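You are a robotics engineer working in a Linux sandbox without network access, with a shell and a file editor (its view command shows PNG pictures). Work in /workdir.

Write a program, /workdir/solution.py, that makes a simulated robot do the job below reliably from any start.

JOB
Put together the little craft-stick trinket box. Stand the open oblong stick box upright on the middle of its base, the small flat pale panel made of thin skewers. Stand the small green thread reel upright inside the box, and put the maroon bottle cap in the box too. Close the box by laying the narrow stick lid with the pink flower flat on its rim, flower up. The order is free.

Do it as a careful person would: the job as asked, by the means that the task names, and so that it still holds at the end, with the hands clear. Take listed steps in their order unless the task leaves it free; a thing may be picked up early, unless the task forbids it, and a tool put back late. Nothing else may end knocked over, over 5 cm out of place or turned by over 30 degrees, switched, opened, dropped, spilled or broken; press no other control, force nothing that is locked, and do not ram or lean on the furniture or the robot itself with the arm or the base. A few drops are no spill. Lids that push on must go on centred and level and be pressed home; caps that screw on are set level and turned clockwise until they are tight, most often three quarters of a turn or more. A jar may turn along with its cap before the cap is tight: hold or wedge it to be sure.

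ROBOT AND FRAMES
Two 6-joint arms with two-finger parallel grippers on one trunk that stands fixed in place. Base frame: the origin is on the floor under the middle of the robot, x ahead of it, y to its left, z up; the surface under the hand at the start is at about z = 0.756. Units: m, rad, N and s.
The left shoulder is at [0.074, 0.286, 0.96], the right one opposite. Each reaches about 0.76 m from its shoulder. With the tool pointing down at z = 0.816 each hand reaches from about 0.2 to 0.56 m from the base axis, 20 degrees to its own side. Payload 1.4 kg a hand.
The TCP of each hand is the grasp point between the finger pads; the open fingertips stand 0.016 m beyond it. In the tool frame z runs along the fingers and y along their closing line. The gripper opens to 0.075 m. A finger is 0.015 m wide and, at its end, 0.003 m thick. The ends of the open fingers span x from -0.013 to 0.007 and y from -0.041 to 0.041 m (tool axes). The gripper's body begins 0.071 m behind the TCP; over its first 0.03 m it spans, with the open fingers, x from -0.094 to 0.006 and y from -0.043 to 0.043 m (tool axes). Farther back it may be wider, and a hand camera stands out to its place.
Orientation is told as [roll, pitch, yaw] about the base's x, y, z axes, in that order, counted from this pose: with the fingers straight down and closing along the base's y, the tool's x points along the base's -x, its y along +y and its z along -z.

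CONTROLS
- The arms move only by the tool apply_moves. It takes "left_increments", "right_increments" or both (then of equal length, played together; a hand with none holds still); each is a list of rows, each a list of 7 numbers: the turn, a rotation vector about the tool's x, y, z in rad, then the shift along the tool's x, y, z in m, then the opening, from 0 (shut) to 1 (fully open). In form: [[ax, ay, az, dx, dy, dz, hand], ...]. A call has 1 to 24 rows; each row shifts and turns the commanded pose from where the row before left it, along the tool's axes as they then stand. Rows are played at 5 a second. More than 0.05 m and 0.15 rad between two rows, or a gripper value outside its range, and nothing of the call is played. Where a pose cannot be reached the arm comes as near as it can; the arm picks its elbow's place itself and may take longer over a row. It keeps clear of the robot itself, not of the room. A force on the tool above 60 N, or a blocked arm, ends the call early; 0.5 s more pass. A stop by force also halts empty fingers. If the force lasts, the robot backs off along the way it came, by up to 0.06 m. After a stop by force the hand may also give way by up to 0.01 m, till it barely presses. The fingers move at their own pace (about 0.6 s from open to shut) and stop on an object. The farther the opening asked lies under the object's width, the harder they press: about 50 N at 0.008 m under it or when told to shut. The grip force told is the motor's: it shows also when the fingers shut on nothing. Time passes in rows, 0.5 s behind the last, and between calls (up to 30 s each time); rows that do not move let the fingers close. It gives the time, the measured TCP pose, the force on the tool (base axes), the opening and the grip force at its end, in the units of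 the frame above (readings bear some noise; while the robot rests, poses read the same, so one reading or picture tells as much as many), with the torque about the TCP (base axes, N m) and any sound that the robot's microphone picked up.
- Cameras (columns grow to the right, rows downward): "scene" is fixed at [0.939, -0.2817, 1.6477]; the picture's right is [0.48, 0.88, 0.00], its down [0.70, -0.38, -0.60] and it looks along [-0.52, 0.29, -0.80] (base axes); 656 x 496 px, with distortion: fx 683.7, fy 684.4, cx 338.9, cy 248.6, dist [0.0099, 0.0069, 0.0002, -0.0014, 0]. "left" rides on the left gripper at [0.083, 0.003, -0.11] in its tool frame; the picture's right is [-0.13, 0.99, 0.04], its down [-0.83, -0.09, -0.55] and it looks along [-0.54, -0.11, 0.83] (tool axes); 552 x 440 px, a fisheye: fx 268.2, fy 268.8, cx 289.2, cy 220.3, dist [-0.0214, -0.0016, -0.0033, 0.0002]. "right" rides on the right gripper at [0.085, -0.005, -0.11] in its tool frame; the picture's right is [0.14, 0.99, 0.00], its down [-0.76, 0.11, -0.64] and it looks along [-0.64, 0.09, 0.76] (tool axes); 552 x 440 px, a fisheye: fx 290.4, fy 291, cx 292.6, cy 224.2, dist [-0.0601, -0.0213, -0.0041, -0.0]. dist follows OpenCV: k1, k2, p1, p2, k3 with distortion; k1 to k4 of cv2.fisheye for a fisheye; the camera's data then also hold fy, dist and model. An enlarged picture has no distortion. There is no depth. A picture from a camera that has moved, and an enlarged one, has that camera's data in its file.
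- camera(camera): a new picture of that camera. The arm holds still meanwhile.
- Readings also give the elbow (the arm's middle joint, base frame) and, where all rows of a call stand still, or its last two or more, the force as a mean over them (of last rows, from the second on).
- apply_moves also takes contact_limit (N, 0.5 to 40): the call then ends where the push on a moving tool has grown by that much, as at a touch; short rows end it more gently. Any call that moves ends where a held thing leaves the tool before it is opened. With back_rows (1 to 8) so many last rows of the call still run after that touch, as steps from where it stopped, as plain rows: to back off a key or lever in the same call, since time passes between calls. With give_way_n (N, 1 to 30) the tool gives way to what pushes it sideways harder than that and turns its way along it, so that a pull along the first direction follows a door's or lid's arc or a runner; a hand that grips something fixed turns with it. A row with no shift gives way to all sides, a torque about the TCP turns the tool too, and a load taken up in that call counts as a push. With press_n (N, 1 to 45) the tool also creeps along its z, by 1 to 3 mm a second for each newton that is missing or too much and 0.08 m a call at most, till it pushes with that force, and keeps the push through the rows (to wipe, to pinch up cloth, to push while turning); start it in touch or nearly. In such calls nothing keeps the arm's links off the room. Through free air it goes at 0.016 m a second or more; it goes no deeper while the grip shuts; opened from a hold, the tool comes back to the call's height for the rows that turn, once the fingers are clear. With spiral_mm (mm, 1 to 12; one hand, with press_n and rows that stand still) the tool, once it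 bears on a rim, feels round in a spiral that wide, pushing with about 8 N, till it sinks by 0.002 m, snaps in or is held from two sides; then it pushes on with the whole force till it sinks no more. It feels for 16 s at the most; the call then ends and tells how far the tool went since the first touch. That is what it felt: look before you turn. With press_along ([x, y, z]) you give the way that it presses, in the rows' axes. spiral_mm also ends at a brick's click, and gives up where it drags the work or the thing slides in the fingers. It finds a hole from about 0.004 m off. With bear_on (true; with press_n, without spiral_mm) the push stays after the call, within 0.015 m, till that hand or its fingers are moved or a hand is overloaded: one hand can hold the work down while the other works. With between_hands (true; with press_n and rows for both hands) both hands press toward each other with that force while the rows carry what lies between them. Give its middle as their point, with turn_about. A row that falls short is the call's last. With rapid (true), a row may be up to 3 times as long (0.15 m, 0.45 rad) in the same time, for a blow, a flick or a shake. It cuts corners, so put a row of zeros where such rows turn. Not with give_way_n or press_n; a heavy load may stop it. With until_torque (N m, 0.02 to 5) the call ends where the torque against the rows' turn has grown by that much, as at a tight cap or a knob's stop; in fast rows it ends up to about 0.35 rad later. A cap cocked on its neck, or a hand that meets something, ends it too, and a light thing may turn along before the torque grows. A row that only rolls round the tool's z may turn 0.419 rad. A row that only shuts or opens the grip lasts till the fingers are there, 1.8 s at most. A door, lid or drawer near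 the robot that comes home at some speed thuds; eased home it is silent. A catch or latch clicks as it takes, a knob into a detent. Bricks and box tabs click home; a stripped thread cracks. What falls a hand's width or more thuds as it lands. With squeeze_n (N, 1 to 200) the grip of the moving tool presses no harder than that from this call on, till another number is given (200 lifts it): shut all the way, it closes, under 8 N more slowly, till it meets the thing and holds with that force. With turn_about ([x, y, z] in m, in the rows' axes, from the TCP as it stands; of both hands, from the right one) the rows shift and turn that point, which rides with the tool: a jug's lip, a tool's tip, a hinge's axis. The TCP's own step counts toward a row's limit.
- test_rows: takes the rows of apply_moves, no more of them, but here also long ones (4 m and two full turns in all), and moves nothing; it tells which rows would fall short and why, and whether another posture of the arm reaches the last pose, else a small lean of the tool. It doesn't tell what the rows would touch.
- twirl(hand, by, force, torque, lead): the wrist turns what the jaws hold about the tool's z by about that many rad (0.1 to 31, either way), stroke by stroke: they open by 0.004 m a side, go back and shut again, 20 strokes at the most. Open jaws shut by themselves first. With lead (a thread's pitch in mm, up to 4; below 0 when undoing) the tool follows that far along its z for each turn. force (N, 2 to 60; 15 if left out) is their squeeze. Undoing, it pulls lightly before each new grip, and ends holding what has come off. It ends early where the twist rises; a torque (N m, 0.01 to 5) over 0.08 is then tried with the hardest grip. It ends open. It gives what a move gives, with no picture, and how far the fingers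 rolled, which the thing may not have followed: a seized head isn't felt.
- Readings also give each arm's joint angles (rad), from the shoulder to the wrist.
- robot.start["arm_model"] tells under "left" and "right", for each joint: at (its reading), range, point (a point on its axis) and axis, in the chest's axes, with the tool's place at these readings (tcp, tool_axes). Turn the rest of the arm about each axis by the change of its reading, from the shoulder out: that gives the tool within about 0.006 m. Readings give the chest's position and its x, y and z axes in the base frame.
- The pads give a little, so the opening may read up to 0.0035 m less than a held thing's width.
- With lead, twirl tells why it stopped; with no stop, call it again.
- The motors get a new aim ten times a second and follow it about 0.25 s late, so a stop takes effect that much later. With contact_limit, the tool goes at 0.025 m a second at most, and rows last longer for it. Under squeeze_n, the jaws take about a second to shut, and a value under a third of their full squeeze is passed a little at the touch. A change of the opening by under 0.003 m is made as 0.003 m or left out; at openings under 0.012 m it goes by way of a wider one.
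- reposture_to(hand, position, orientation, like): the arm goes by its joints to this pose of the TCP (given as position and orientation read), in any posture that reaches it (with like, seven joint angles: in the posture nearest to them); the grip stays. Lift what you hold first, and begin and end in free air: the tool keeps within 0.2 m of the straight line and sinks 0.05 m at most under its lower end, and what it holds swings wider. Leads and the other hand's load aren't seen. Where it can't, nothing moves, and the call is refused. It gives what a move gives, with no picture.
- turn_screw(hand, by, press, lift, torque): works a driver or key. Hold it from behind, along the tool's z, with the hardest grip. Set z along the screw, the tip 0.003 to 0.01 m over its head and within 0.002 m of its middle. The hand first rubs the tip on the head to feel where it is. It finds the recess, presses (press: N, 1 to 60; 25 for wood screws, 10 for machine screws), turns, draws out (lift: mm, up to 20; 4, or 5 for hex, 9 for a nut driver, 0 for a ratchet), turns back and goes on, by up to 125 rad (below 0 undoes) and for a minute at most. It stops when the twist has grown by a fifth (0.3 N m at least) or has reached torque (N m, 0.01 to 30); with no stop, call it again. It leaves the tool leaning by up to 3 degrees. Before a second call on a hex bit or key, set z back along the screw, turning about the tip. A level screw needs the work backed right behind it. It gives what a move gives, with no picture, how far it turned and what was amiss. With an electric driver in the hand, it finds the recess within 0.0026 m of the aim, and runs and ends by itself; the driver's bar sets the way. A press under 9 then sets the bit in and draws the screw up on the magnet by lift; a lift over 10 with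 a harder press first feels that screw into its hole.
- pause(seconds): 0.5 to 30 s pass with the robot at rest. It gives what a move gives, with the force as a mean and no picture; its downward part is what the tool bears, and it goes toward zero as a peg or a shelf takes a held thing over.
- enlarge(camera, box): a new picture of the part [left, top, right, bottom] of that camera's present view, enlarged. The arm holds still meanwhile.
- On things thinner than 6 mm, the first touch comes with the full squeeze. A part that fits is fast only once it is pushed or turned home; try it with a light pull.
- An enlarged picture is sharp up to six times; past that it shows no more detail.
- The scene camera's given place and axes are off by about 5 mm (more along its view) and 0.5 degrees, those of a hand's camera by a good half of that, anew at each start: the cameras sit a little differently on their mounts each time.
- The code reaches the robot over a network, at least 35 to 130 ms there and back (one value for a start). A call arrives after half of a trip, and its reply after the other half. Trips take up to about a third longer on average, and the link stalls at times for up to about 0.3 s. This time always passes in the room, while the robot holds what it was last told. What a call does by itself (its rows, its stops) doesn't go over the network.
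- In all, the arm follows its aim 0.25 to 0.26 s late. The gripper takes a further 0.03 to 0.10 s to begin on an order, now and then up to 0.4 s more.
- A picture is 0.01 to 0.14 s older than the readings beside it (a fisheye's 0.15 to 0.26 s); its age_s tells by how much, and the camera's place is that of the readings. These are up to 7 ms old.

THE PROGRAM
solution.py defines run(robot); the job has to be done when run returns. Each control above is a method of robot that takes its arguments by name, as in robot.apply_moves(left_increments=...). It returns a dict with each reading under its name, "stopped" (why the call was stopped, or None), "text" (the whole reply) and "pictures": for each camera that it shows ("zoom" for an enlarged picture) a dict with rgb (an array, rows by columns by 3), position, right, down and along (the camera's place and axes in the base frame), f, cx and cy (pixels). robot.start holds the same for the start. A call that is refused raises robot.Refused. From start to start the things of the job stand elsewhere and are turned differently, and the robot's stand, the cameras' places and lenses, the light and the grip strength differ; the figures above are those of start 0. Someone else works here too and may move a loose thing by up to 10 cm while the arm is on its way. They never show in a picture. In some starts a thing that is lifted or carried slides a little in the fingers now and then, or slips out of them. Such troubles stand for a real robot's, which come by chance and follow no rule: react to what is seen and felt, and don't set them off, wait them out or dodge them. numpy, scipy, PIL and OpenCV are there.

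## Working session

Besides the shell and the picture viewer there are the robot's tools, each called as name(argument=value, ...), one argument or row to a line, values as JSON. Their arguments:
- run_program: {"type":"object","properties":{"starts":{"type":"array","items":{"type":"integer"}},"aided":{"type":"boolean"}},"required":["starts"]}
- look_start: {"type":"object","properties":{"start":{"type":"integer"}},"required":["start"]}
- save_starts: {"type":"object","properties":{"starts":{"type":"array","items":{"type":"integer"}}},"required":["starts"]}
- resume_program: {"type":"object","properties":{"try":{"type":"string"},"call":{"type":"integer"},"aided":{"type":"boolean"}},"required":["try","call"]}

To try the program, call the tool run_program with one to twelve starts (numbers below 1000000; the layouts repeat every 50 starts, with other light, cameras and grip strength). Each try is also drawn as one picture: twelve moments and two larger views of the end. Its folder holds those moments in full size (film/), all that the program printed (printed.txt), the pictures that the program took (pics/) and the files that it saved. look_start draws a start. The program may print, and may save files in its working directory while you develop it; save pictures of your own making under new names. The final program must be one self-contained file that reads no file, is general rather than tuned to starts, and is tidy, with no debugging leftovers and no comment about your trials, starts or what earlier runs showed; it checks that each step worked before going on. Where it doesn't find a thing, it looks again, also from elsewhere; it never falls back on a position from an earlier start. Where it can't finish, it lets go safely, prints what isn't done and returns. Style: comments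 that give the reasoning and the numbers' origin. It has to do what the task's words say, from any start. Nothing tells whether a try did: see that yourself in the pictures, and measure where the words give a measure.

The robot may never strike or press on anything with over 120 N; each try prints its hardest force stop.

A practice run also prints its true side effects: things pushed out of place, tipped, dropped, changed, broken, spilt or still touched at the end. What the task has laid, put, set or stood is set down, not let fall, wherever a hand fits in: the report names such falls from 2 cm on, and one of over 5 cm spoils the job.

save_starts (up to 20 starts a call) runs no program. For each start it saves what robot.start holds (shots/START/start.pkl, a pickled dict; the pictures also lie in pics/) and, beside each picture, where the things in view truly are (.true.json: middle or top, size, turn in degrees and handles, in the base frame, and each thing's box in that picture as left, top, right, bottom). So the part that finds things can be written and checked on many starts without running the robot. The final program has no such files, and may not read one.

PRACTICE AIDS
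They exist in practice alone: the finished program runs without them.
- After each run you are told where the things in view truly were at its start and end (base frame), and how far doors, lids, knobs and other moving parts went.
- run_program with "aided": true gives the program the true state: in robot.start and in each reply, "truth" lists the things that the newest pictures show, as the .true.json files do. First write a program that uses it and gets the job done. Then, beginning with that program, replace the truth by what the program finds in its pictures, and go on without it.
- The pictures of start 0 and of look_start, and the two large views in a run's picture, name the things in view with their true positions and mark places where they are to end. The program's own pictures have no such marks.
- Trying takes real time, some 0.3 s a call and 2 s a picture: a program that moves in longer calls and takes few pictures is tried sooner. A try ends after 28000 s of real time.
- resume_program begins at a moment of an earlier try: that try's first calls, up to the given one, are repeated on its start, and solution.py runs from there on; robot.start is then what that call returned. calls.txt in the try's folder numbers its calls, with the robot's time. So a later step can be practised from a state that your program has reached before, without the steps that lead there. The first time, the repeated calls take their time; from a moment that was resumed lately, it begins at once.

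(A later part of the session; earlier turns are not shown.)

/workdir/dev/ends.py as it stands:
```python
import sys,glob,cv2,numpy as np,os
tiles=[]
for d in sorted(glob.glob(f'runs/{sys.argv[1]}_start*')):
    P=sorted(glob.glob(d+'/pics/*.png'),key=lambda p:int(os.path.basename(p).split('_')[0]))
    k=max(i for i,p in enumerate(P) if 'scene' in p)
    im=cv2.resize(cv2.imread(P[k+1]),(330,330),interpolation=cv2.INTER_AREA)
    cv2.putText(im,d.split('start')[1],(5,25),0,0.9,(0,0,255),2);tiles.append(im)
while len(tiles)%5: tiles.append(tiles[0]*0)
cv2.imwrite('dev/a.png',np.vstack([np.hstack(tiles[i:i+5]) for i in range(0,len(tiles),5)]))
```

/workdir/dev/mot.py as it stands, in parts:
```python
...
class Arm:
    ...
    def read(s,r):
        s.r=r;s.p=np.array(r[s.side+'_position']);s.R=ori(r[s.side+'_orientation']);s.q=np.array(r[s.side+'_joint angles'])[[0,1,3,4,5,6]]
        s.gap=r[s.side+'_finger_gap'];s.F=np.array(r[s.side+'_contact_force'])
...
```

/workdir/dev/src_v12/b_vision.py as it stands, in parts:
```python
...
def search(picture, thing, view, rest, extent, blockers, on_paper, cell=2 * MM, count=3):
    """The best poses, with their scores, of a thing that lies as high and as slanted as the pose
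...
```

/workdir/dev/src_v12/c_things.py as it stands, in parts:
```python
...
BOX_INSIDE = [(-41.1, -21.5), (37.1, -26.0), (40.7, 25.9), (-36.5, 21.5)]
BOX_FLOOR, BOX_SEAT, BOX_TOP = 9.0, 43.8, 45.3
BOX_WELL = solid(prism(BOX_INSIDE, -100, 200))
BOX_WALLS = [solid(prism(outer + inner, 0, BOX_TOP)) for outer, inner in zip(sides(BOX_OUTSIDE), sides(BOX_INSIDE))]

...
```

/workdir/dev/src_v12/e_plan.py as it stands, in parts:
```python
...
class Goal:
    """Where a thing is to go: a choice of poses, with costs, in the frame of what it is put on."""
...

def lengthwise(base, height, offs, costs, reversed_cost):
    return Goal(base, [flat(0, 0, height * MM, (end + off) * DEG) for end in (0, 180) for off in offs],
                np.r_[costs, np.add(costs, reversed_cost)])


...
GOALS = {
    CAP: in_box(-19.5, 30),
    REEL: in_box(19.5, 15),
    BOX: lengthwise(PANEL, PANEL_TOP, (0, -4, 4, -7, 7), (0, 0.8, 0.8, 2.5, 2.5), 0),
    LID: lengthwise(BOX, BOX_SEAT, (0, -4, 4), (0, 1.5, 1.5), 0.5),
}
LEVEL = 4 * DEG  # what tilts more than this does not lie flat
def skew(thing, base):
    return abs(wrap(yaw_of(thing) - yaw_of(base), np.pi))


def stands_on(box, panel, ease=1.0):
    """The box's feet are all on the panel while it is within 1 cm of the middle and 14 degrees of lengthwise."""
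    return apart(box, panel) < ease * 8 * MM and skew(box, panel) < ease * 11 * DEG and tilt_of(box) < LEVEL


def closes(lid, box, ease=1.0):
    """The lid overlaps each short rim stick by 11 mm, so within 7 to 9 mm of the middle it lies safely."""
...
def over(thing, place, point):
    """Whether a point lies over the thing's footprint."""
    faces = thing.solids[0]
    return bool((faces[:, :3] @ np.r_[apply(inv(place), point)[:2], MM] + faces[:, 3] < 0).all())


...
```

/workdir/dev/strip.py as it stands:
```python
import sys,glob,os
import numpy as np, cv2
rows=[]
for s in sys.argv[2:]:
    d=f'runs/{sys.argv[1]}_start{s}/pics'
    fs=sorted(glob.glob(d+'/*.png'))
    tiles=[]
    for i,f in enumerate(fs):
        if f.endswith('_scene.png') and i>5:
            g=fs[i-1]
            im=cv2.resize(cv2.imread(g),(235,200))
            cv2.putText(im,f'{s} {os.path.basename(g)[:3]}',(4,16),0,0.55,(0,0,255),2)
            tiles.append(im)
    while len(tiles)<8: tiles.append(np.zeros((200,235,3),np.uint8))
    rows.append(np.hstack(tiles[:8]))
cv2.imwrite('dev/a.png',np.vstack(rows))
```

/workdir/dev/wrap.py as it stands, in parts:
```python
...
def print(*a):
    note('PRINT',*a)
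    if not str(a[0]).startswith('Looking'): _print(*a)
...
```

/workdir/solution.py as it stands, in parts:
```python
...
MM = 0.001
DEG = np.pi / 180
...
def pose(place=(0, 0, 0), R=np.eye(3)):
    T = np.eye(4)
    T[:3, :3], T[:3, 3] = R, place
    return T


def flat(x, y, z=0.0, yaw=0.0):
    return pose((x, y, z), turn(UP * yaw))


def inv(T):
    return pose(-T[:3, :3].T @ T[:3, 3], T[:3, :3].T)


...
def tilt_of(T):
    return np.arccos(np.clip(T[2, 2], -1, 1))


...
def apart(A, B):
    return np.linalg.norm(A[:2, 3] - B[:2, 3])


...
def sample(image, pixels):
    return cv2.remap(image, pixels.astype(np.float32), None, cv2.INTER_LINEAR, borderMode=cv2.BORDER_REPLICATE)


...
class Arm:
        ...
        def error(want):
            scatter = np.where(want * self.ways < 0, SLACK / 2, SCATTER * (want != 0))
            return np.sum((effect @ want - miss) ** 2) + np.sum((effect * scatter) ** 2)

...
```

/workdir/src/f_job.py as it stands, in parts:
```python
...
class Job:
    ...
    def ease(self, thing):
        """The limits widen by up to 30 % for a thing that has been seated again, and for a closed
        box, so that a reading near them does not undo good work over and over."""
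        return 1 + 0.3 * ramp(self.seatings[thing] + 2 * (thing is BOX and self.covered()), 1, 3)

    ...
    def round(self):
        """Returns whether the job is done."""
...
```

run_program(
  starts=[328643,751804,919796,278909,631384,694150,829166,994378,700247,948107,495729,914480],
)

```text
start 328643: the program ran to its end; ended at 574 s after 690 calls; force stops 0; side effects: none; picture: runs/056_start328643/film.png
truly, at the start (base frame, m): stick box middle [0.586, -0.175, 0.786], turned -62.0 degrees; middle of the skewer panel, across the skewers top [0.597, 0.018, 0.77], turned 28.0 degrees; green thread reel middle [0.509, 0.182, 0.773], turned 34.0 degrees; stick box top [0.584, -0.177, 0.772], turned -58.0 degrees; maroon bottle cap middle [0.577, 0.214, 0.769], turned -104.0 degrees; flower lid middle [0.449, -0.249, 0.776], turned -108.0 degrees; peg lever middle [0.51, 0.08, 0.774], turned to -0.0 degrees (shut 0.0, open 16.0); clamping peg middle [0.51, 0.086, 0.766], turned -86.0 degrees; skewer panel middle [0.597, 0.018, 0.766], turned 28.0 degrees
truly, at the end (base frame, m): stick box middle [0.603, 0.017, 0.793], turned -70.0 degrees; middle of the skewer panel, across the skewers top [0.597, 0.018, 0.77], turned 28.0 degrees; green thread reel middle [0.605, 0.0, 0.789], turned -34.0 degrees; stick box top [0.6, 0.016, 0.779], turned -65.0 degrees; maroon bottle cap middle [0.593, 0.035, 0.785], turned -31.0 degrees; flower lid middle [0.598, 0.014, 0.828], turned -62.0 degrees
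truly, parts that move: peg lever turns from 0 (shut) to 16 (open) degrees: -0 at the start, -0 to -0 on the way, -0 at the end
Looking again, since the box is not where it was.
Looking again, since the left arm stopped: stopped in row 3 (left hand): the held thing left the tool; the commanded pose is now the measured one.
Looking again, since something is in the way of the lid.
The trinket box is put together.

start 751804: the program ran to its end; ended at 310 s after 377 calls; force stops 0; side effects: none; picture: runs/056_start751804/film.png
truly, at the start (base frame, m): stick box middle [0.487, -0.128, 0.791], turned -106.0 degrees; middle of the skewer panel, across the skewers top [0.52, 0.02, 0.775], turned -62.0 degrees; green thread reel middle [0.498, 0.162, 0.778], turned 26.0 degrees; stick box top [0.484, -0.128, 0.777], turned -102.0 degrees; maroon bottle cap middle [0.456, 0.346, 0.774], turned 108.0 degrees; flower lid middle [0.339, -0.171, 0.781], turned -13.0 degrees; peg lever middle [0.366, 0.105, 0.779], turned to -0.0 degrees (shut 0.0, open 16.0); clamping peg middle [0.366, 0.111, 0.772], turned -85.0 degrees; skewer panel middle [0.52, 0.02, 0.772], turned -62.0 degrees; pen stand with a star middle [0.662, 0.129, 0.81], turned -142.0 degrees
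truly, at the end (base frame, m): stick box middle [0.52, 0.018, 0.798], turned -157.0 degrees; middle of the skewer panel, across the skewers top [0.52, 0.02, 0.775], turned -62.0 degrees; green thread reel middle [0.502, 0.014, 0.794], turned 40.0 degrees; stick box top [0.518, 0.021, 0.784], turned -153.0 degrees; maroon bottle cap middle [0.536, 0.03, 0.79], turned 58.0 degrees; flower lid middle [0.521, 0.023, 0.833], turned 32.0 degrees
truly, parts that move: peg lever turns from 0 (shut) to 16 (open) degrees: -0 at the start, -0 to -0 on the way, -0 at the end
The trinket box is put together.

start 919796: the program ran to its end; ended at 365 s after 434 calls; force stops 0; side effects: none; picture: runs/056_start919796/film.png
truly, at the start (base frame, m): stick box middle [0.625, -0.239, 0.784], turned -77.0 degrees; middle of the skewer panel, across the skewers top [0.603, -0.062, 0.768], turned -98.0 degrees; green thread reel middle [0.461, 0.144, 0.771], turned -164.0 degrees; stick box top [0.623, -0.24, 0.77], turned -73.0 degrees; maroon bottle cap middle [0.402, 0.295, 0.767], turned -76.0 degrees; flower lid middle [0.457, -0.17, 0.774], turned 49.0 degrees; peg lever middle [0.439, 0.039, 0.772], turned to -0.0 degrees (shut 0.0, open 16.0); clamping peg middle [0.439, 0.046, 0.764], turned -87.0 degrees; skewer panel middle [0.603, -0.062, 0.765], turned -98.0 degrees
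truly, at the end (base frame, m): stick box middle [0.603, -0.062, 0.791], turned 165.0 degrees; middle of the skewer panel, across the skewers top [0.603, -0.062, 0.768], turned -98.0 degrees; green thread reel middle [0.583, -0.056, 0.787], turned 121.0 degrees; stick box top [0.603, -0.06, 0.777], turned 169.0 degrees; maroon bottle cap middle [0.624, -0.062, 0.783], turned -176.0 degrees; flower lid middle [0.601, -0.059, 0.826], turned 174.0 degrees; cotton rag middle [0.48, 0.751, 0.762], its own corners [[0.317, 0.863, 0.763], [0.363, 0.607, 0.763], [0.625, 0.647, 0.762], [0.58, 0.902, 0.763]], 100% lying open
truly, parts that move: peg lever turns from 0 (shut) to 16 (open) degrees: -0 at the start, -0 to -0 on the way, -0 at the end; bead box lid turns from 0 (shut) to 150 (open) degrees: -0 at the start, -0 to -0 on the way, -0 at the end
The trinket box is put together.

start 278909: the program ran to its end; ended at 376 s after 491 calls; force stops 0; side effects: none; picture: runs/056_start278909/film.png
truly, at the start (base frame, m): stick box middle [0.572, -0.239, 0.778], turned 108.0 degrees; middle of the skewer panel, across the skewers top [0.577, -0.046, 0.763], turned -167.0 degrees; green thread reel middle [0.618, 0.102, 0.766], turned -41.0 degrees; stick box top [0.575, -0.238, 0.765], turned 112.0 degrees; maroon bottle cap middle [0.424, 0.109, 0.762], turned -67.0 degrees; flower lid middle [0.378, -0.229, 0.769], turned 148.0 degrees; peg lever middle [0.503, -0.001, 0.767], turned to -0.0 degrees (shut 0.0, open 16.0); clamping peg middle [0.503, 0.006, 0.759], turned -95.0 degrees; skewer panel middle [0.577, -0.046, 0.759], turned -167.0 degrees
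truly, at the end (base frame, m): stick box middle [0.577, -0.046, 0.785], turned 96.0 degrees; middle of the skewer panel, across the skewers top [0.579, -0.045, 0.763], turned -167.0 degrees; green thread reel middle [0.577, -0.026, 0.782], turned -107.0 degrees; stick box top [0.58, -0.046, 0.772], turned 100.0 degrees; maroon bottle cap middle [0.582, -0.064, 0.778], turned -51.0 degrees; flower lid middle [0.582, -0.041, 0.821], turned 106.0 degrees
truly, parts that move: peg lever turns from 0 (shut) to 16 (open) degrees: -0 at the start, -0 to -0 on the way, -0 at the end
The trinket box is put together.

start 631384: the program ran to its end; ended at 343 s after 449 calls; force stops 0; side effects: none; picture: runs/056_start631384/film.png
truly, at the start (base frame, m): stick box middle [0.565, -0.165, 0.777], turned -123.0 degrees; middle of the skewer panel, across the skewers top [0.524, -0.011, 0.762], turned -88.0 degrees; green thread reel middle [0.557, 0.076, 0.764], turned -67.0 degrees; stick box top [0.563, -0.164, 0.764], turned -118.0 degrees; maroon bottle cap middle [0.456, 0.202, 0.76], turned 3.0 degrees; flower lid middle [0.359, -0.197, 0.768], turned -122.0 degrees; peg lever middle [0.429, 0.071, 0.765], turned to -0.0 degrees (shut 0.0, open 16.0); clamping peg middle [0.429, 0.077, 0.758], turned -96.0 degrees; skewer panel middle [0.524, -0.011, 0.758], turned -88.0 degrees; wood chip middle [0.692, -0.301, 0.832], turned -121.0 degrees
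truly, at the end (base frame, m): stick box middle [0.522, -0.011, 0.784], turned 174.0 degrees; green thread reel middle [0.501, -0.007, 0.781], turned -42.0 degrees; stick box top [0.522, -0.009, 0.771], turned 178.0 degrees; maroon bottle cap middle [0.542, -0.012, 0.777], turned -68.0 degrees; flower lid middle [0.52, -0.006, 0.82], turned -177.0 degrees
truly, parts that move: peg lever turns from 0 (shut) to 16 (open) degrees: -0 at the start, -0 to -0 on the way, -0 at the end
Looking again, since the box is not where it was.
The trinket box is put together.

start 694150: the program ran to its end; ended at 373 s after 468 calls; force stops 0; side effects: none; picture: runs/056_start694150/film.png
truly, at the start (base frame, m): stick box middle [0.518, -0.142, 0.779], turned -9.0 degrees; middle of the skewer panel, across the skewers top [0.555, -0.019, 0.763], turned -154.0 degrees; green thread reel middle [0.405, 0.151, 0.766], turned 107.0 degrees; stick box top [0.518, -0.145, 0.765], turned -5.0 degrees; maroon bottle cap middle [0.538, 0.262, 0.762], turned -120.0 degrees; flower lid middle [0.381, -0.241, 0.769], turned 95.0 degrees; peg lever middle [0.443, 0.069, 0.767], turned to -0.0 degrees (shut 0.0, open 16.0); clamping peg middle [0.444, 0.075, 0.76], turned -96.0 degrees; skewer panel middle [0.555, -0.019, 0.76], turned -154.0 degrees; wood chip middle [0.703, -0.327, 0.834], turned -121.0 degrees
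truly, at the end (base frame, m): stick box middle [0.552, -0.02, 0.786], turned 108.0 degrees; middle of the skewer panel, across the skewers top [0.555, -0.019, 0.763], turned -154.0 degrees; green thread reel middle [0.545, 0.002, 0.782], turned 35.0 degrees; stick box top [0.555, -0.019, 0.772], turned 112.0 degrees; maroon bottle cap middle [0.563, -0.036, 0.778], turned -122.0 degrees; flower lid middle [0.559, -0.017, 0.821], turned 117.0 degrees
truly, parts that move: peg lever turns from 0 (shut) to 16 (open) degrees: -0 at the start, -0 to -0 on the way, -0 at the end
The trinket box is put together.

start 829166: the program ran to its end; ended at 421 s after 487 calls; force stops 0; side effects: none; picture: runs/056_start829166/film.png
truly, at the start (base frame, m): stick box middle [0.531, -0.303, 0.78], turned -14.0 degrees; middle of the skewer panel, across the skewers top [0.555, -0.103, 0.765], turned -100.0 degrees; green thread reel middle [0.514, 0.051, 0.767], turned 107.0 degrees; stick box top [0.531, -0.305, 0.767], turned -10.0 degrees; maroon bottle cap middle [0.541, 0.179, 0.763], turned -28.0 degrees; flower lid middle [0.377, -0.298, 0.771], turned 179.0 degrees; peg lever middle [0.453, 0.022, 0.768], turned to -0.0 degrees (shut 0.0, open 16.0); clamping peg middle [0.454, 0.028, 0.761], turned -95.0 degrees; skewer panel middle [0.555, -0.103, 0.761], turned -100.0 degrees
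truly, at the end (base frame, m): stick box middle [0.553, -0.105, 0.787], turned 164.0 degrees; green thread reel middle [0.534, -0.095, 0.784], turned 76.0 degrees; stick box top [0.553, -0.102, 0.774], turned 168.0 degrees; maroon bottle cap middle [0.567, -0.104, 0.78], turned -115.0 degrees; flower lid middle [0.553, -0.098, 0.823], turned 174.0 degrees
truly, parts that move: peg lever turns from 0 (shut) to 16 (open) degrees: -0 at the start, -0 to -0 on the way, -0 at the end
Looking again, since the right arm stopped: stopped in row 13 (right hand): the held thing left the tool; the commanded pose is now the measured one.
The trinket box is put together.

start 994378: the program ran to its end; ended at 384 s after 478 calls; force stops 0; side effects: none; picture: runs/056_start994378/film.png
truly, at the start (base frame, m): stick box middle [0.591, -0.014, 0.785], turned -166.0 degrees; middle of the skewer panel, across the skewers top [0.558, 0.134, 0.77], turned 9.0 degrees; green thread reel middle [0.539, 0.265, 0.772], turned -51.0 degrees; stick box top [0.59, -0.012, 0.772], turned -162.0 degrees; maroon bottle cap middle [0.504, 0.348, 0.768], turned -8.0 degrees; flower lid middle [0.412, -0.074, 0.775], turned -114.0 degrees; peg lever middle [0.449, 0.202, 0.773], turned to -0.0 degrees (shut 0.0, open 16.0); clamping peg middle [0.45, 0.209, 0.766], turned -93.0 degrees; skewer panel middle [0.558, 0.134, 0.766], turned 9.0 degrees
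truly, at the end (base frame, m): stick box middle [0.556, 0.133, 0.792], turned 94.0 degrees; middle of the skewer panel, across the skewers top [0.559, 0.135, 0.77], turned 10.0 degrees; green thread reel middle [0.555, 0.154, 0.789], turned -135.0 degrees; stick box top [0.559, 0.134, 0.779], turned 98.0 degrees; maroon bottle cap middle [0.562, 0.115, 0.785], turned -176.0 degrees; flower lid middle [0.56, 0.13, 0.828], turned -77.0 degrees; cotton rag middle [0.547, 0.713, 0.763], its own corners [[0.394, 0.84, 0.764], [0.416, 0.58, 0.765], [0.681, 0.596, 0.763], [0.66, 0.854, 0.765]], 100% lying open
truly, parts that move: peg lever turns from 0 (shut) to 16 (open) degrees: -0 at the start, -0 to -0 on the way, -0 at the end
The trinket box is put together.

start 700247: the program ran to its end; ended at 453 s after 497 calls; force stops 0; side effects: none; picture: runs/056_start700247/film.png
truly, at the start (base frame, m): stick box middle [0.55, -0.295, 0.791], turned -37.0 degrees; middle of the skewer panel, across the skewers top [0.507, -0.09, 0.775], turned 81.0 degrees; green thread reel middle [0.631, 0.086, 0.778], turned 171.0 degrees; stick box top [0.549, -0.297, 0.777], turned -33.0 degrees; maroon bottle cap middle [0.604, 0.247, 0.774], turned 85.0 degrees; flower lid middle [0.421, -0.256, 0.781], turned -135.0 degrees; peg lever middle [0.483, 0.005, 0.779], turned to -0.0 degrees (shut 0.0, open 16.0); clamping peg middle [0.484, 0.012, 0.771], turned -97.0 degrees; skewer panel middle [0.507, -0.09, 0.771], turned 81.0 degrees
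truly, at the end (base frame, m): stick box middle [0.516, -0.084, 0.798], turned -14.0 degrees; middle of the skewer panel, across the skewers top [0.508, -0.09, 0.775], turned 81.0 degrees; green thread reel middle [0.531, -0.089, 0.794], turned -175.0 degrees; stick box top [0.515, -0.087, 0.784], turned -9.0 degrees; maroon bottle cap middle [0.495, -0.084, 0.79], turned -170.0 degrees; flower lid middle [0.518, -0.088, 0.833], turned -3.0 degrees
truly, parts that move: peg lever turns from 0 (shut) to 16 (open) degrees: -0 at the start, -0 to -0 on the way, -0 at the end
Looking again, since the cap is no longer as it was.
The trinket box is put together.

start 948107: the program ran to its end; ended at 345 s after 423 calls; force stops 0; side effects: none; picture: runs/056_start948107/film.png
truly, at the start (base frame, m): stick box middle [0.498, -0.201, 0.774], turned -61.0 degrees; middle of the skewer panel, across the skewers top [0.513, -0.01, 0.758], turned 139.0 degrees; green thread reel middle [0.552, 0.2, 0.761], turned -28.0 degrees; stick box top [0.496, -0.202, 0.76], turned -57.0 degrees; maroon bottle cap middle [0.547, 0.324, 0.757], turned -65.0 degrees; flower lid middle [0.369, -0.16, 0.764], turned 112.0 degrees; peg lever middle [0.432, 0.097, 0.762], turned to -0.0 degrees (shut 0.0, open 16.0); clamping peg middle [0.433, 0.103, 0.755], turned -97.0 degrees; skewer panel middle [0.513, -0.01, 0.755], turned 139.0 degrees
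truly, at the end (base frame, m): stick box middle [0.504, -0.005, 0.781], turned 41.0 degrees; middle of the skewer panel, across the skewers top [0.513, -0.01, 0.758], turned 139.0 degrees; green thread reel middle [0.52, 0.007, 0.777], turned -24.0 degrees; stick box top [0.506, -0.007, 0.767], turned 46.0 degrees; maroon bottle cap middle [0.494, -0.022, 0.773], turned 166.0 degrees; flower lid middle [0.509, -0.007, 0.817], turned 51.0 degrees
truly, parts that move: peg lever turns from 0 (shut) to 16 (open) degrees: -0 at the start, -0 to -0 on the way, -0 at the end
Looking again, since the left arm stopped: stopped in row 24 (left hand): the held thing left the tool; the commanded pose is now the measured one.
The trinket box is put together.

start 495729: the program ran to its end; ended at 279 s after 365 calls; force stops 0; side effects: none; picture: runs/056_start495729/film.png
truly, at the start (base frame, m): stick box middle [0.463, -0.297, 0.785], turned 86.0 degrees; middle of the skewer panel, across the skewers top [0.439, -0.162, 0.769], turned -94.0 degrees; green thread reel middle [0.488, -0.068, 0.772], turned -78.0 degrees; stick box top [0.465, -0.297, 0.771], turned 90.0 degrees; maroon bottle cap middle [0.539, 0.101, 0.768], turned -151.0 degrees; flower lid middle [0.306, -0.195, 0.775], turned 125.0 degrees; peg lever middle [0.376, -0.064, 0.773], turned to -0.0 degrees (shut 0.0, open 16.0); clamping peg middle [0.377, -0.057, 0.765], turned -94.0 degrees; skewer panel middle [0.439, -0.162, 0.765], turned -94.0 degrees; wood chip middle [0.661, -0.291, 0.84], turned -119.0 degrees
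truly, at the end (base frame, m): stick box middle [0.439, -0.161, 0.792], turned 169.0 degrees; middle of the skewer panel, across the skewers top [0.439, -0.162, 0.769], turned -94.0 degrees; green thread reel middle [0.418, -0.155, 0.788], turned -87.0 degrees; stick box top [0.439, -0.158, 0.778], turned 173.0 degrees; maroon bottle cap middle [0.457, -0.161, 0.784], turned 154.0 degrees; flower lid middle [0.437, -0.157, 0.827], turned 178.0 degrees; cotton rag middle [0.504, 0.69, 0.763], its own corners [[0.355, 0.821, 0.763], [0.371, 0.561, 0.764], [0.636, 0.569, 0.763], [0.621, 0.829, 0.764]], 100% lying open; purple tape piece middle [0.375, -0.903, 0.766], turned -99.0 degrees
truly, parts that move: peg lever turns from 0 (shut) to 16 (open) degrees: -0 at the start, -0 to -0 on the way, -0 at the end
The trinket box is put together.

start 914480: the program ran to its end; ended at 394 s after 468 calls; force stops 0; side effects: none; picture: runs/056_start914480/film.png
truly, at the start (base frame, m): stick box middle [0.487, -0.25, 0.776], turned -38.0 degrees; middle of the skewer panel, across the skewers top [0.574, -0.021, 0.76], turned 54.0 degrees; green thread reel middle [0.534, 0.157, 0.763], turned 57.0 degrees; stick box top [0.486, -0.252, 0.762], turned -34.0 degrees; maroon bottle cap middle [0.376, 0.184, 0.759], turned 61.0 degrees; flower lid middle [0.357, -0.117, 0.766], turned 12.0 degrees; peg lever middle [0.414, 0.104, 0.764], turned to -0.0 degrees (shut 0.0, open 16.0); clamping peg middle [0.414, 0.111, 0.756], turned -89.0 degrees; skewer panel middle [0.574, -0.021, 0.756], turned 54.0 degrees
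truly, at the end (base frame, m): stick box middle [0.572, -0.026, 0.783], turned 137.0 degrees; middle of the skewer panel, across the skewers top [0.574, -0.021, 0.76], turned 54.0 degrees; green thread reel middle [0.558, -0.01, 0.779], turned 21.0 degrees; stick box top [0.574, -0.024, 0.769], turned 141.0 degrees; maroon bottle cap middle [0.589, -0.035, 0.775], turned 79.0 degrees; flower lid middle [0.576, -0.023, 0.818], turned 144.0 degrees; cotton rag middle [0.479, 0.663, 0.754], its own corners [[0.319, 0.78, 0.754], [0.357, 0.523, 0.755], [0.621, 0.555, 0.754], [0.584, 0.812, 0.755]], 100% lying open
truly, parts that move: peg lever turns from 0 (shut) to 16 (open) degrees: -0 at the start, -0 to -0 on the way, -0 at the end
The trinket box is put together.
```

```bash
cd /workdir && python dev/ends.py 056; cp dev/a.png dev/ends056.png; sed -i 's/len(tiles)<8/len(tiles)<9/; s/tiles\[:8\]/tiles[:9]/; s/(235,200)/(215,190)/; s/(200,235,3)/(190,215,3)/' dev/strip.py; python dev/strip.py 056 328643 829166 948107 700247 631384
```

```text
(no output)
```

View /workdir/dev/ends056.png

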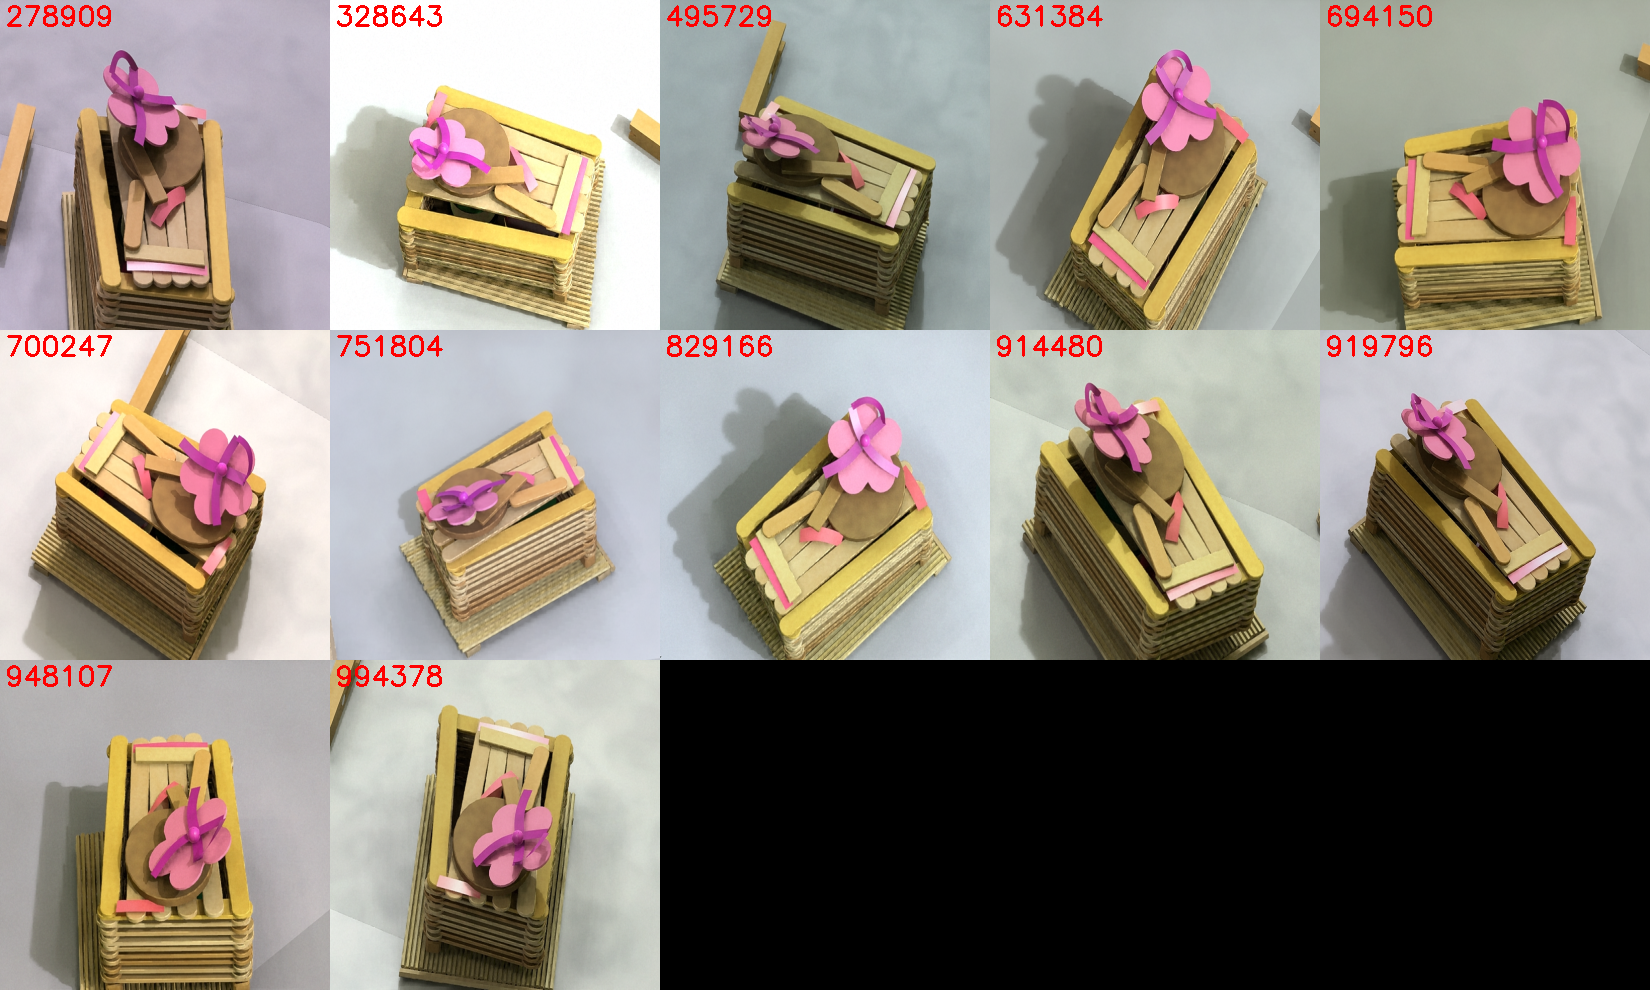

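View /workdir/dev/a.png

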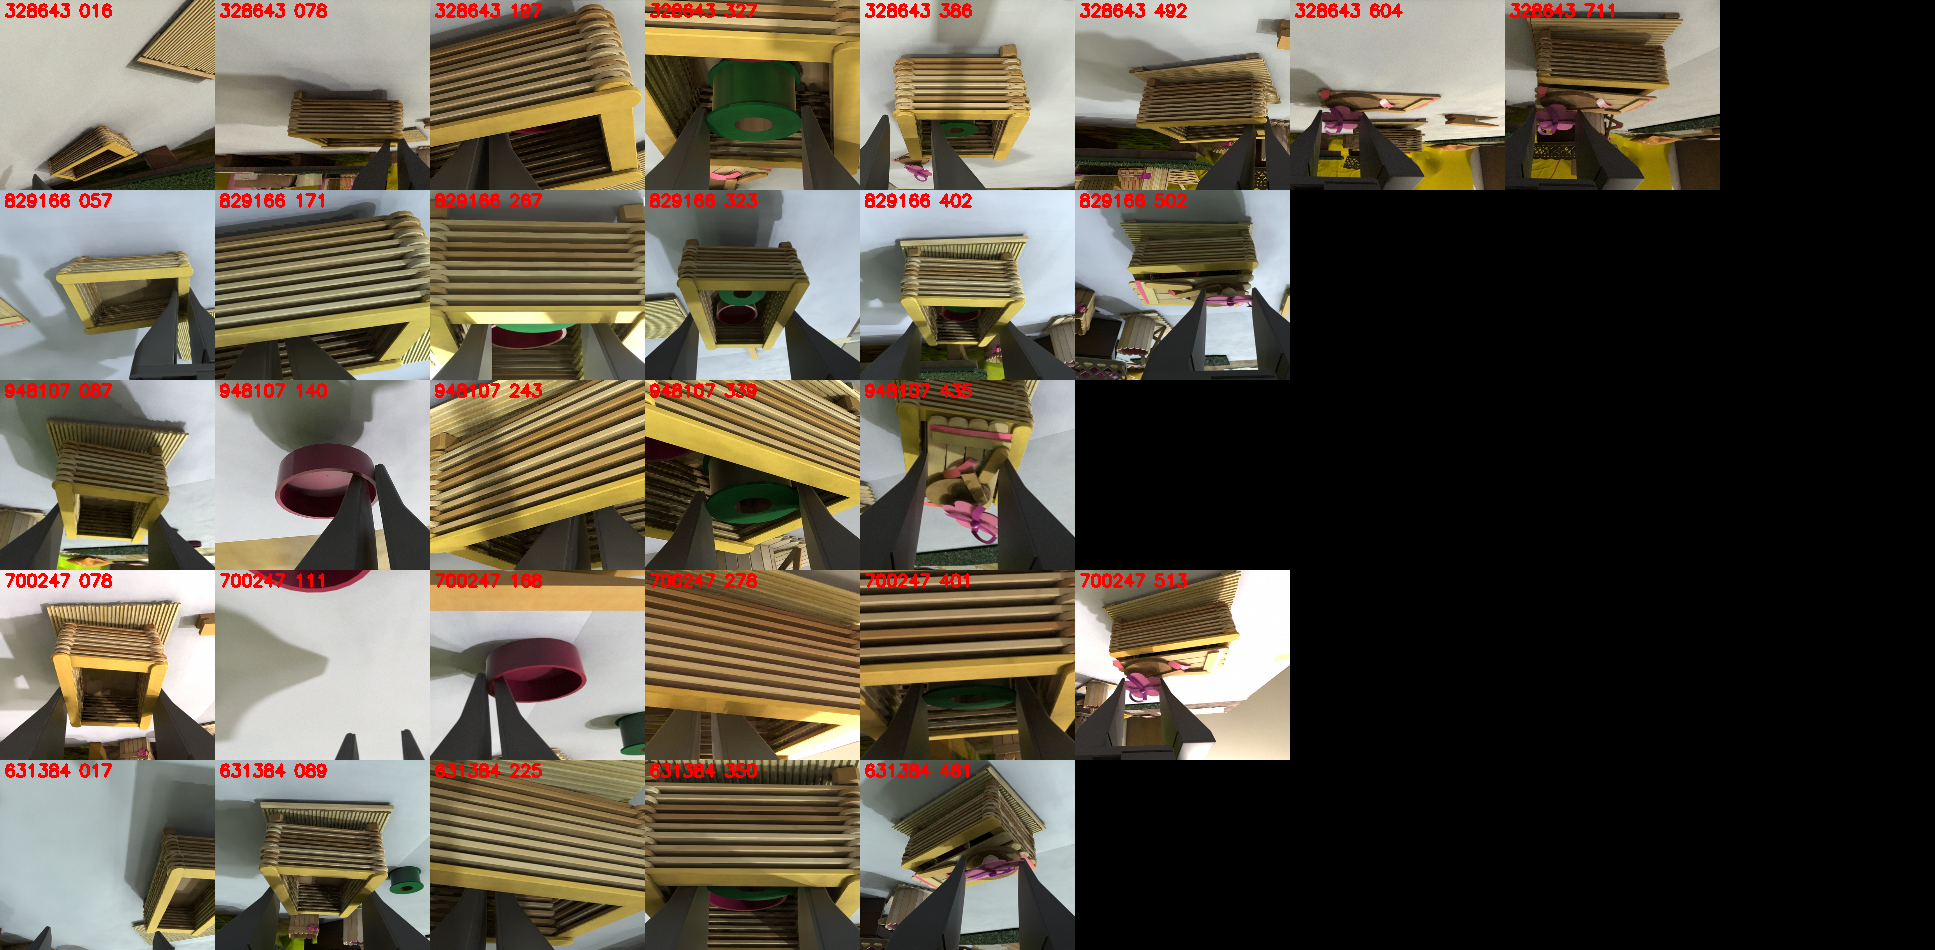

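```bash
cd /workdir && cat > dev/t54.py <<'E'
import glob,re,numpy as np
from collections import defaultdict
np.set_printoptions(precision=1,suppress=True,linewidth=200)
R=defaultdict(list);E=[];D=defaultdict(list)
for d in sorted(glob.glob('runs/04[1-9]_start*')+glob.glob('runs/05[0-5]_start*')+glob.glob('runs/03[78]_start*')):
    try: L=open(d+'/log.txt').read().split('\n')
    except FileNotFoundError: continue
    last=None;P=None;prev=None
    for l in L:
        m=re.search(r'MOVE (\w+) to (\w*)',l)
        if m: last=m[1]+'>'+m[2]
        m=re.search(r'survey (panel|box) \| true \[(.*?)\] yaw (\S+).*err \[(.*?)\]',l)
        if m:
            t=np.array(m[2].split(),float)[:2];e=np.array(m[4].split(),float)[:2];y=np.radians(float(m[3]))
            if m[1]=='panel': P=(t,e)
            elif P and last:
                true=t-P[0];est=true+e-P[1]
                if np.linalg.norm(true)<25:
                    rot=np.array([[np.cos(y),np.sin(y)],[-np.sin(y),np.cos(y)]])
                    R[last].append(np.r_[rot@true,np.linalg.norm(true),np.linalg.norm(est)]);E.append(np.linalg.norm(est-true))
                    if prev is not None: D[last].append(np.linalg.norm(est)-prev)
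                    prev=np.linalg.norm(est)
                else: prev=None
                last=None
for k,v in R.items():
    v=np.array(v);print(k,len(v),'mean in box frame',v[:,:2].mean(0),'true',np.percentile(v[:,2],[50,75,90,97,100]),'est',np.percentile(v[:,3],[50,75,90,97,100]),'growth',np.percentile(D[k] or [0],[50,90,97,100]))
print('measuring error',np.percentile(E,[50,90,97,100]))
E
python dev/t54.py
```

```text
box>panel 94 mean in box frame [ 1.2 -0.1] true [3.  4.1 5.4 6.6 8.7] est [2.8 3.9 5.1 5.9 7.8] growth [-8.2 -8.2 -8.2 -8.2]
lid>box 109 mean in box frame [1.1 0.3] true [ 3.1  4.7  6.8  7.6 10.8] est [3.3 4.6 5.9 7.5 8. ] growth [0.  0.4 0.6 2.7]
cap>box 47 mean in box frame [1.5 0.1] true [3.4 4.8 6.3 6.9 8.7] est [2.9 4.3 5.9 6.5 7.2] growth [0.1 1.9 2.9 3.8]
reel>box 46 mean in box frame [2.4 0.1] true [ 3.8  6.5  7.7 10.5 12.7] est [ 3.8  5.2  6.6  7.2 11.7] growth [0.  1.6 3.8 7.3]
reel> 4 mean in box frame [ 2.6 -0.4] true [5.3 6.2 6.7 6.9 7. ] est [3.5 4.7 5.8 6.3 6.6] growth [0.2 0.2 0.2 0.2]
lid> 3 mean in box frame [ 3.8 15.3] true [23. 23. 23. 23. 23.] est [36.3 36.3 36.3 36.3 36.3] growth [0. 0. 0. 0.]
cap> 3 mean in box frame [-2.1 -0.2] true [3.2 3.2 3.2 3.2 3.2] est [5. 5. 5. 5. 5.] growth [0.  0.1 0.1 0.1]
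measuring error [ 2.2  4.1  4.7 13.8]
```

```bash
cd /workdir && python - <<'E'
def edit(p,*pairs):
    s=open(p).read()
    for a,b in pairs:
        assert s.count(a)==1,a
        s=s.replace(a,b)
    open(p,'w').write(s)
edit('src/c_things.py',('''BOX_FLOOR, BOX_SEAT, BOX_TOP = 9.0, 43.8, 45.3
''','''BOX_FLOOR, BOX_SEAT, BOX_TOP = 9.0, 43.8, 45.3
BOX_MIDDLE = pose((0, 2 * MM, 0))  # that of the rectangle round it which lies along its -y wall
'''))
edit('src/e_plan.py',('''def lengthwise(base, height, offs, costs, reversed_cost):
    return Goal(base, [flat(0, 0, height * MM, (end + off) * DEG) for end in (0, 180) for off in offs],
''','''def lengthwise(base, height, offs, costs, reversed_cost, middle=pose()):
    return Goal(base, [flat(0, 0, height * MM, (end + off) * DEG) @ inv(middle) for end in (0, 180) for off in offs],
'''),('(0, 0.8, 0.8, 2.5, 2.5), 0),','(0, 0.8, 0.8, 2.5, 2.5), 0, BOX_MIDDLE),'),
('''    """The box's feet are all on the panel while it is within 1 cm of the middle and 14 degrees of lengthwise."""
    return apart(box, panel) < ease * 8 * MM and skew(box, panel) < ease * 11 * DEG and tilt_of(box) < LEVEL
''','''    """The box's feet are all on the panel while it is within 1 cm of the middle and 14 degrees of
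    lengthwise. The first limit leaves 4 mm of that for the scene camera's error."""
    return (apart(box @ BOX_MIDDLE, panel) < ease ** 2 * 6 * MM and skew(box, panel) < ease * 11 * DEG
            and tilt_of(box) < LEVEL)
'''))
edit('src/f_job.py',('''        """The limits widen by up to 30 % for a thing that has been seated again, and for a closed
        box, so that a reading near them does not undo good work over and over."""''','''        """The limits widen for a thing that has been seated again, and for a closed box, so that
        a reading near them does not undo good work over and over."""'''))
E
dev/build.sh final && python dev/lint.py | tail -3; python -c "
import solution as s; print((s.GOALS[s.BOX].poses@s.BOX_MIDDLE)[:,:3,3].round(4).tolist())
import random; print(random.SystemRandom().sample(range(1000,1000000),12))"; cp -r src dev/src_v13; cp solution.py dev/final_c.py; md5sum solution.py
```

```text
unused attrs set()
unused methods set()
long []
[[0.0, 0.0, 0.007], [0.0, 0.0, 0.007], [0.0, 0.0, 0.007], [0.0, 0.0, 0.007], [0.0, 0.0, 0.007], [0.0, 0.0, 0.007], [0.0, 0.0, 0.007], [0.0, 0.0, 0.007], [0.0, 0.0, 0.007], [0.0, 0.0, 0.007]]
[10989, 653656, 785009, 753145, 105954, 263939, 34786, 412677, 464224, 714769, 160337, 257162]
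29662e5f13e5152887e42d7115511be8  solution.py
```

```bash
cd /workdir && md5sum solution.py dev/final_c.py dev/final_b.py && python dev/lint.py | tail -3 && wc -l solution.py && diff dev/final_b.py solution.py
```

```text
29662e5f13e5152887e42d7115511be8  solution.py
29662e5f13e5152887e42d7115511be8  dev/final_c.py
46841b22f18f9f7d4bdd2ec2df505c96  dev/final_b.py
unused attrs set()
unused methods set()
long []
1928 solution.py
460a461
> BOX_MIDDLE = pose((0, 2 * MM, 0))  # that of the rectangle round it which lies along its -y wall
1006,1007c1007,1008
< def lengthwise(base, height, offs, costs, reversed_cost):
<     return Goal(base, [flat(0, 0, height * MM, (end + off) * DEG) for end in (0, 180) for off in offs],
---
> def lengthwise(base, height, offs, costs, reversed_cost, middle=pose()):
>     return Goal(base, [flat(0, 0, height * MM, (end + off) * DEG) @ inv(middle) for end in (0, 180) for off in offs],
1017c1018
<     BOX: lengthwise(PANEL, PANEL_TOP, (0, -4, 4, -7, 7), (0, 0.8, 0.8, 2.5, 2.5), 0),
---
>     BOX: lengthwise(PANEL, PANEL_TOP, (0, -4, 4, -7, 7), (0, 0.8, 0.8, 2.5, 2.5), 0, BOX_MIDDLE),
1028,1029c1029,1032
<     """The box's feet are all on the panel while it is within 1 cm of the middle and 14 degrees of lengthwise."""
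<     return apart(box, panel) < ease * 8 * MM and skew(box, panel) < ease * 11 * DEG and tilt_of(box) < LEVEL
---
>     """The box's feet are all on the panel while it is within 1 cm of the middle and 14 degrees of
>     lengthwise. The first limit leaves 4 mm of that for the scene camera's error."""
>     return (apart(box @ BOX_MIDDLE, panel) < ease ** 2 * 6 * MM and skew(box, panel) < ease * 11 * DEG
>             and tilt_of(box) < LEVEL)
1832,1833c1835,1836
<         """The limits widen by up to 30 % for a thing that has been seated again, and for a closed
<         box, so that a reading near them does not undo good work over and over."""
---
>         """The limits widen for a thing that has been seated again, and for a closed box, so that
>         a reading near them does not undo good work over and over."""
```

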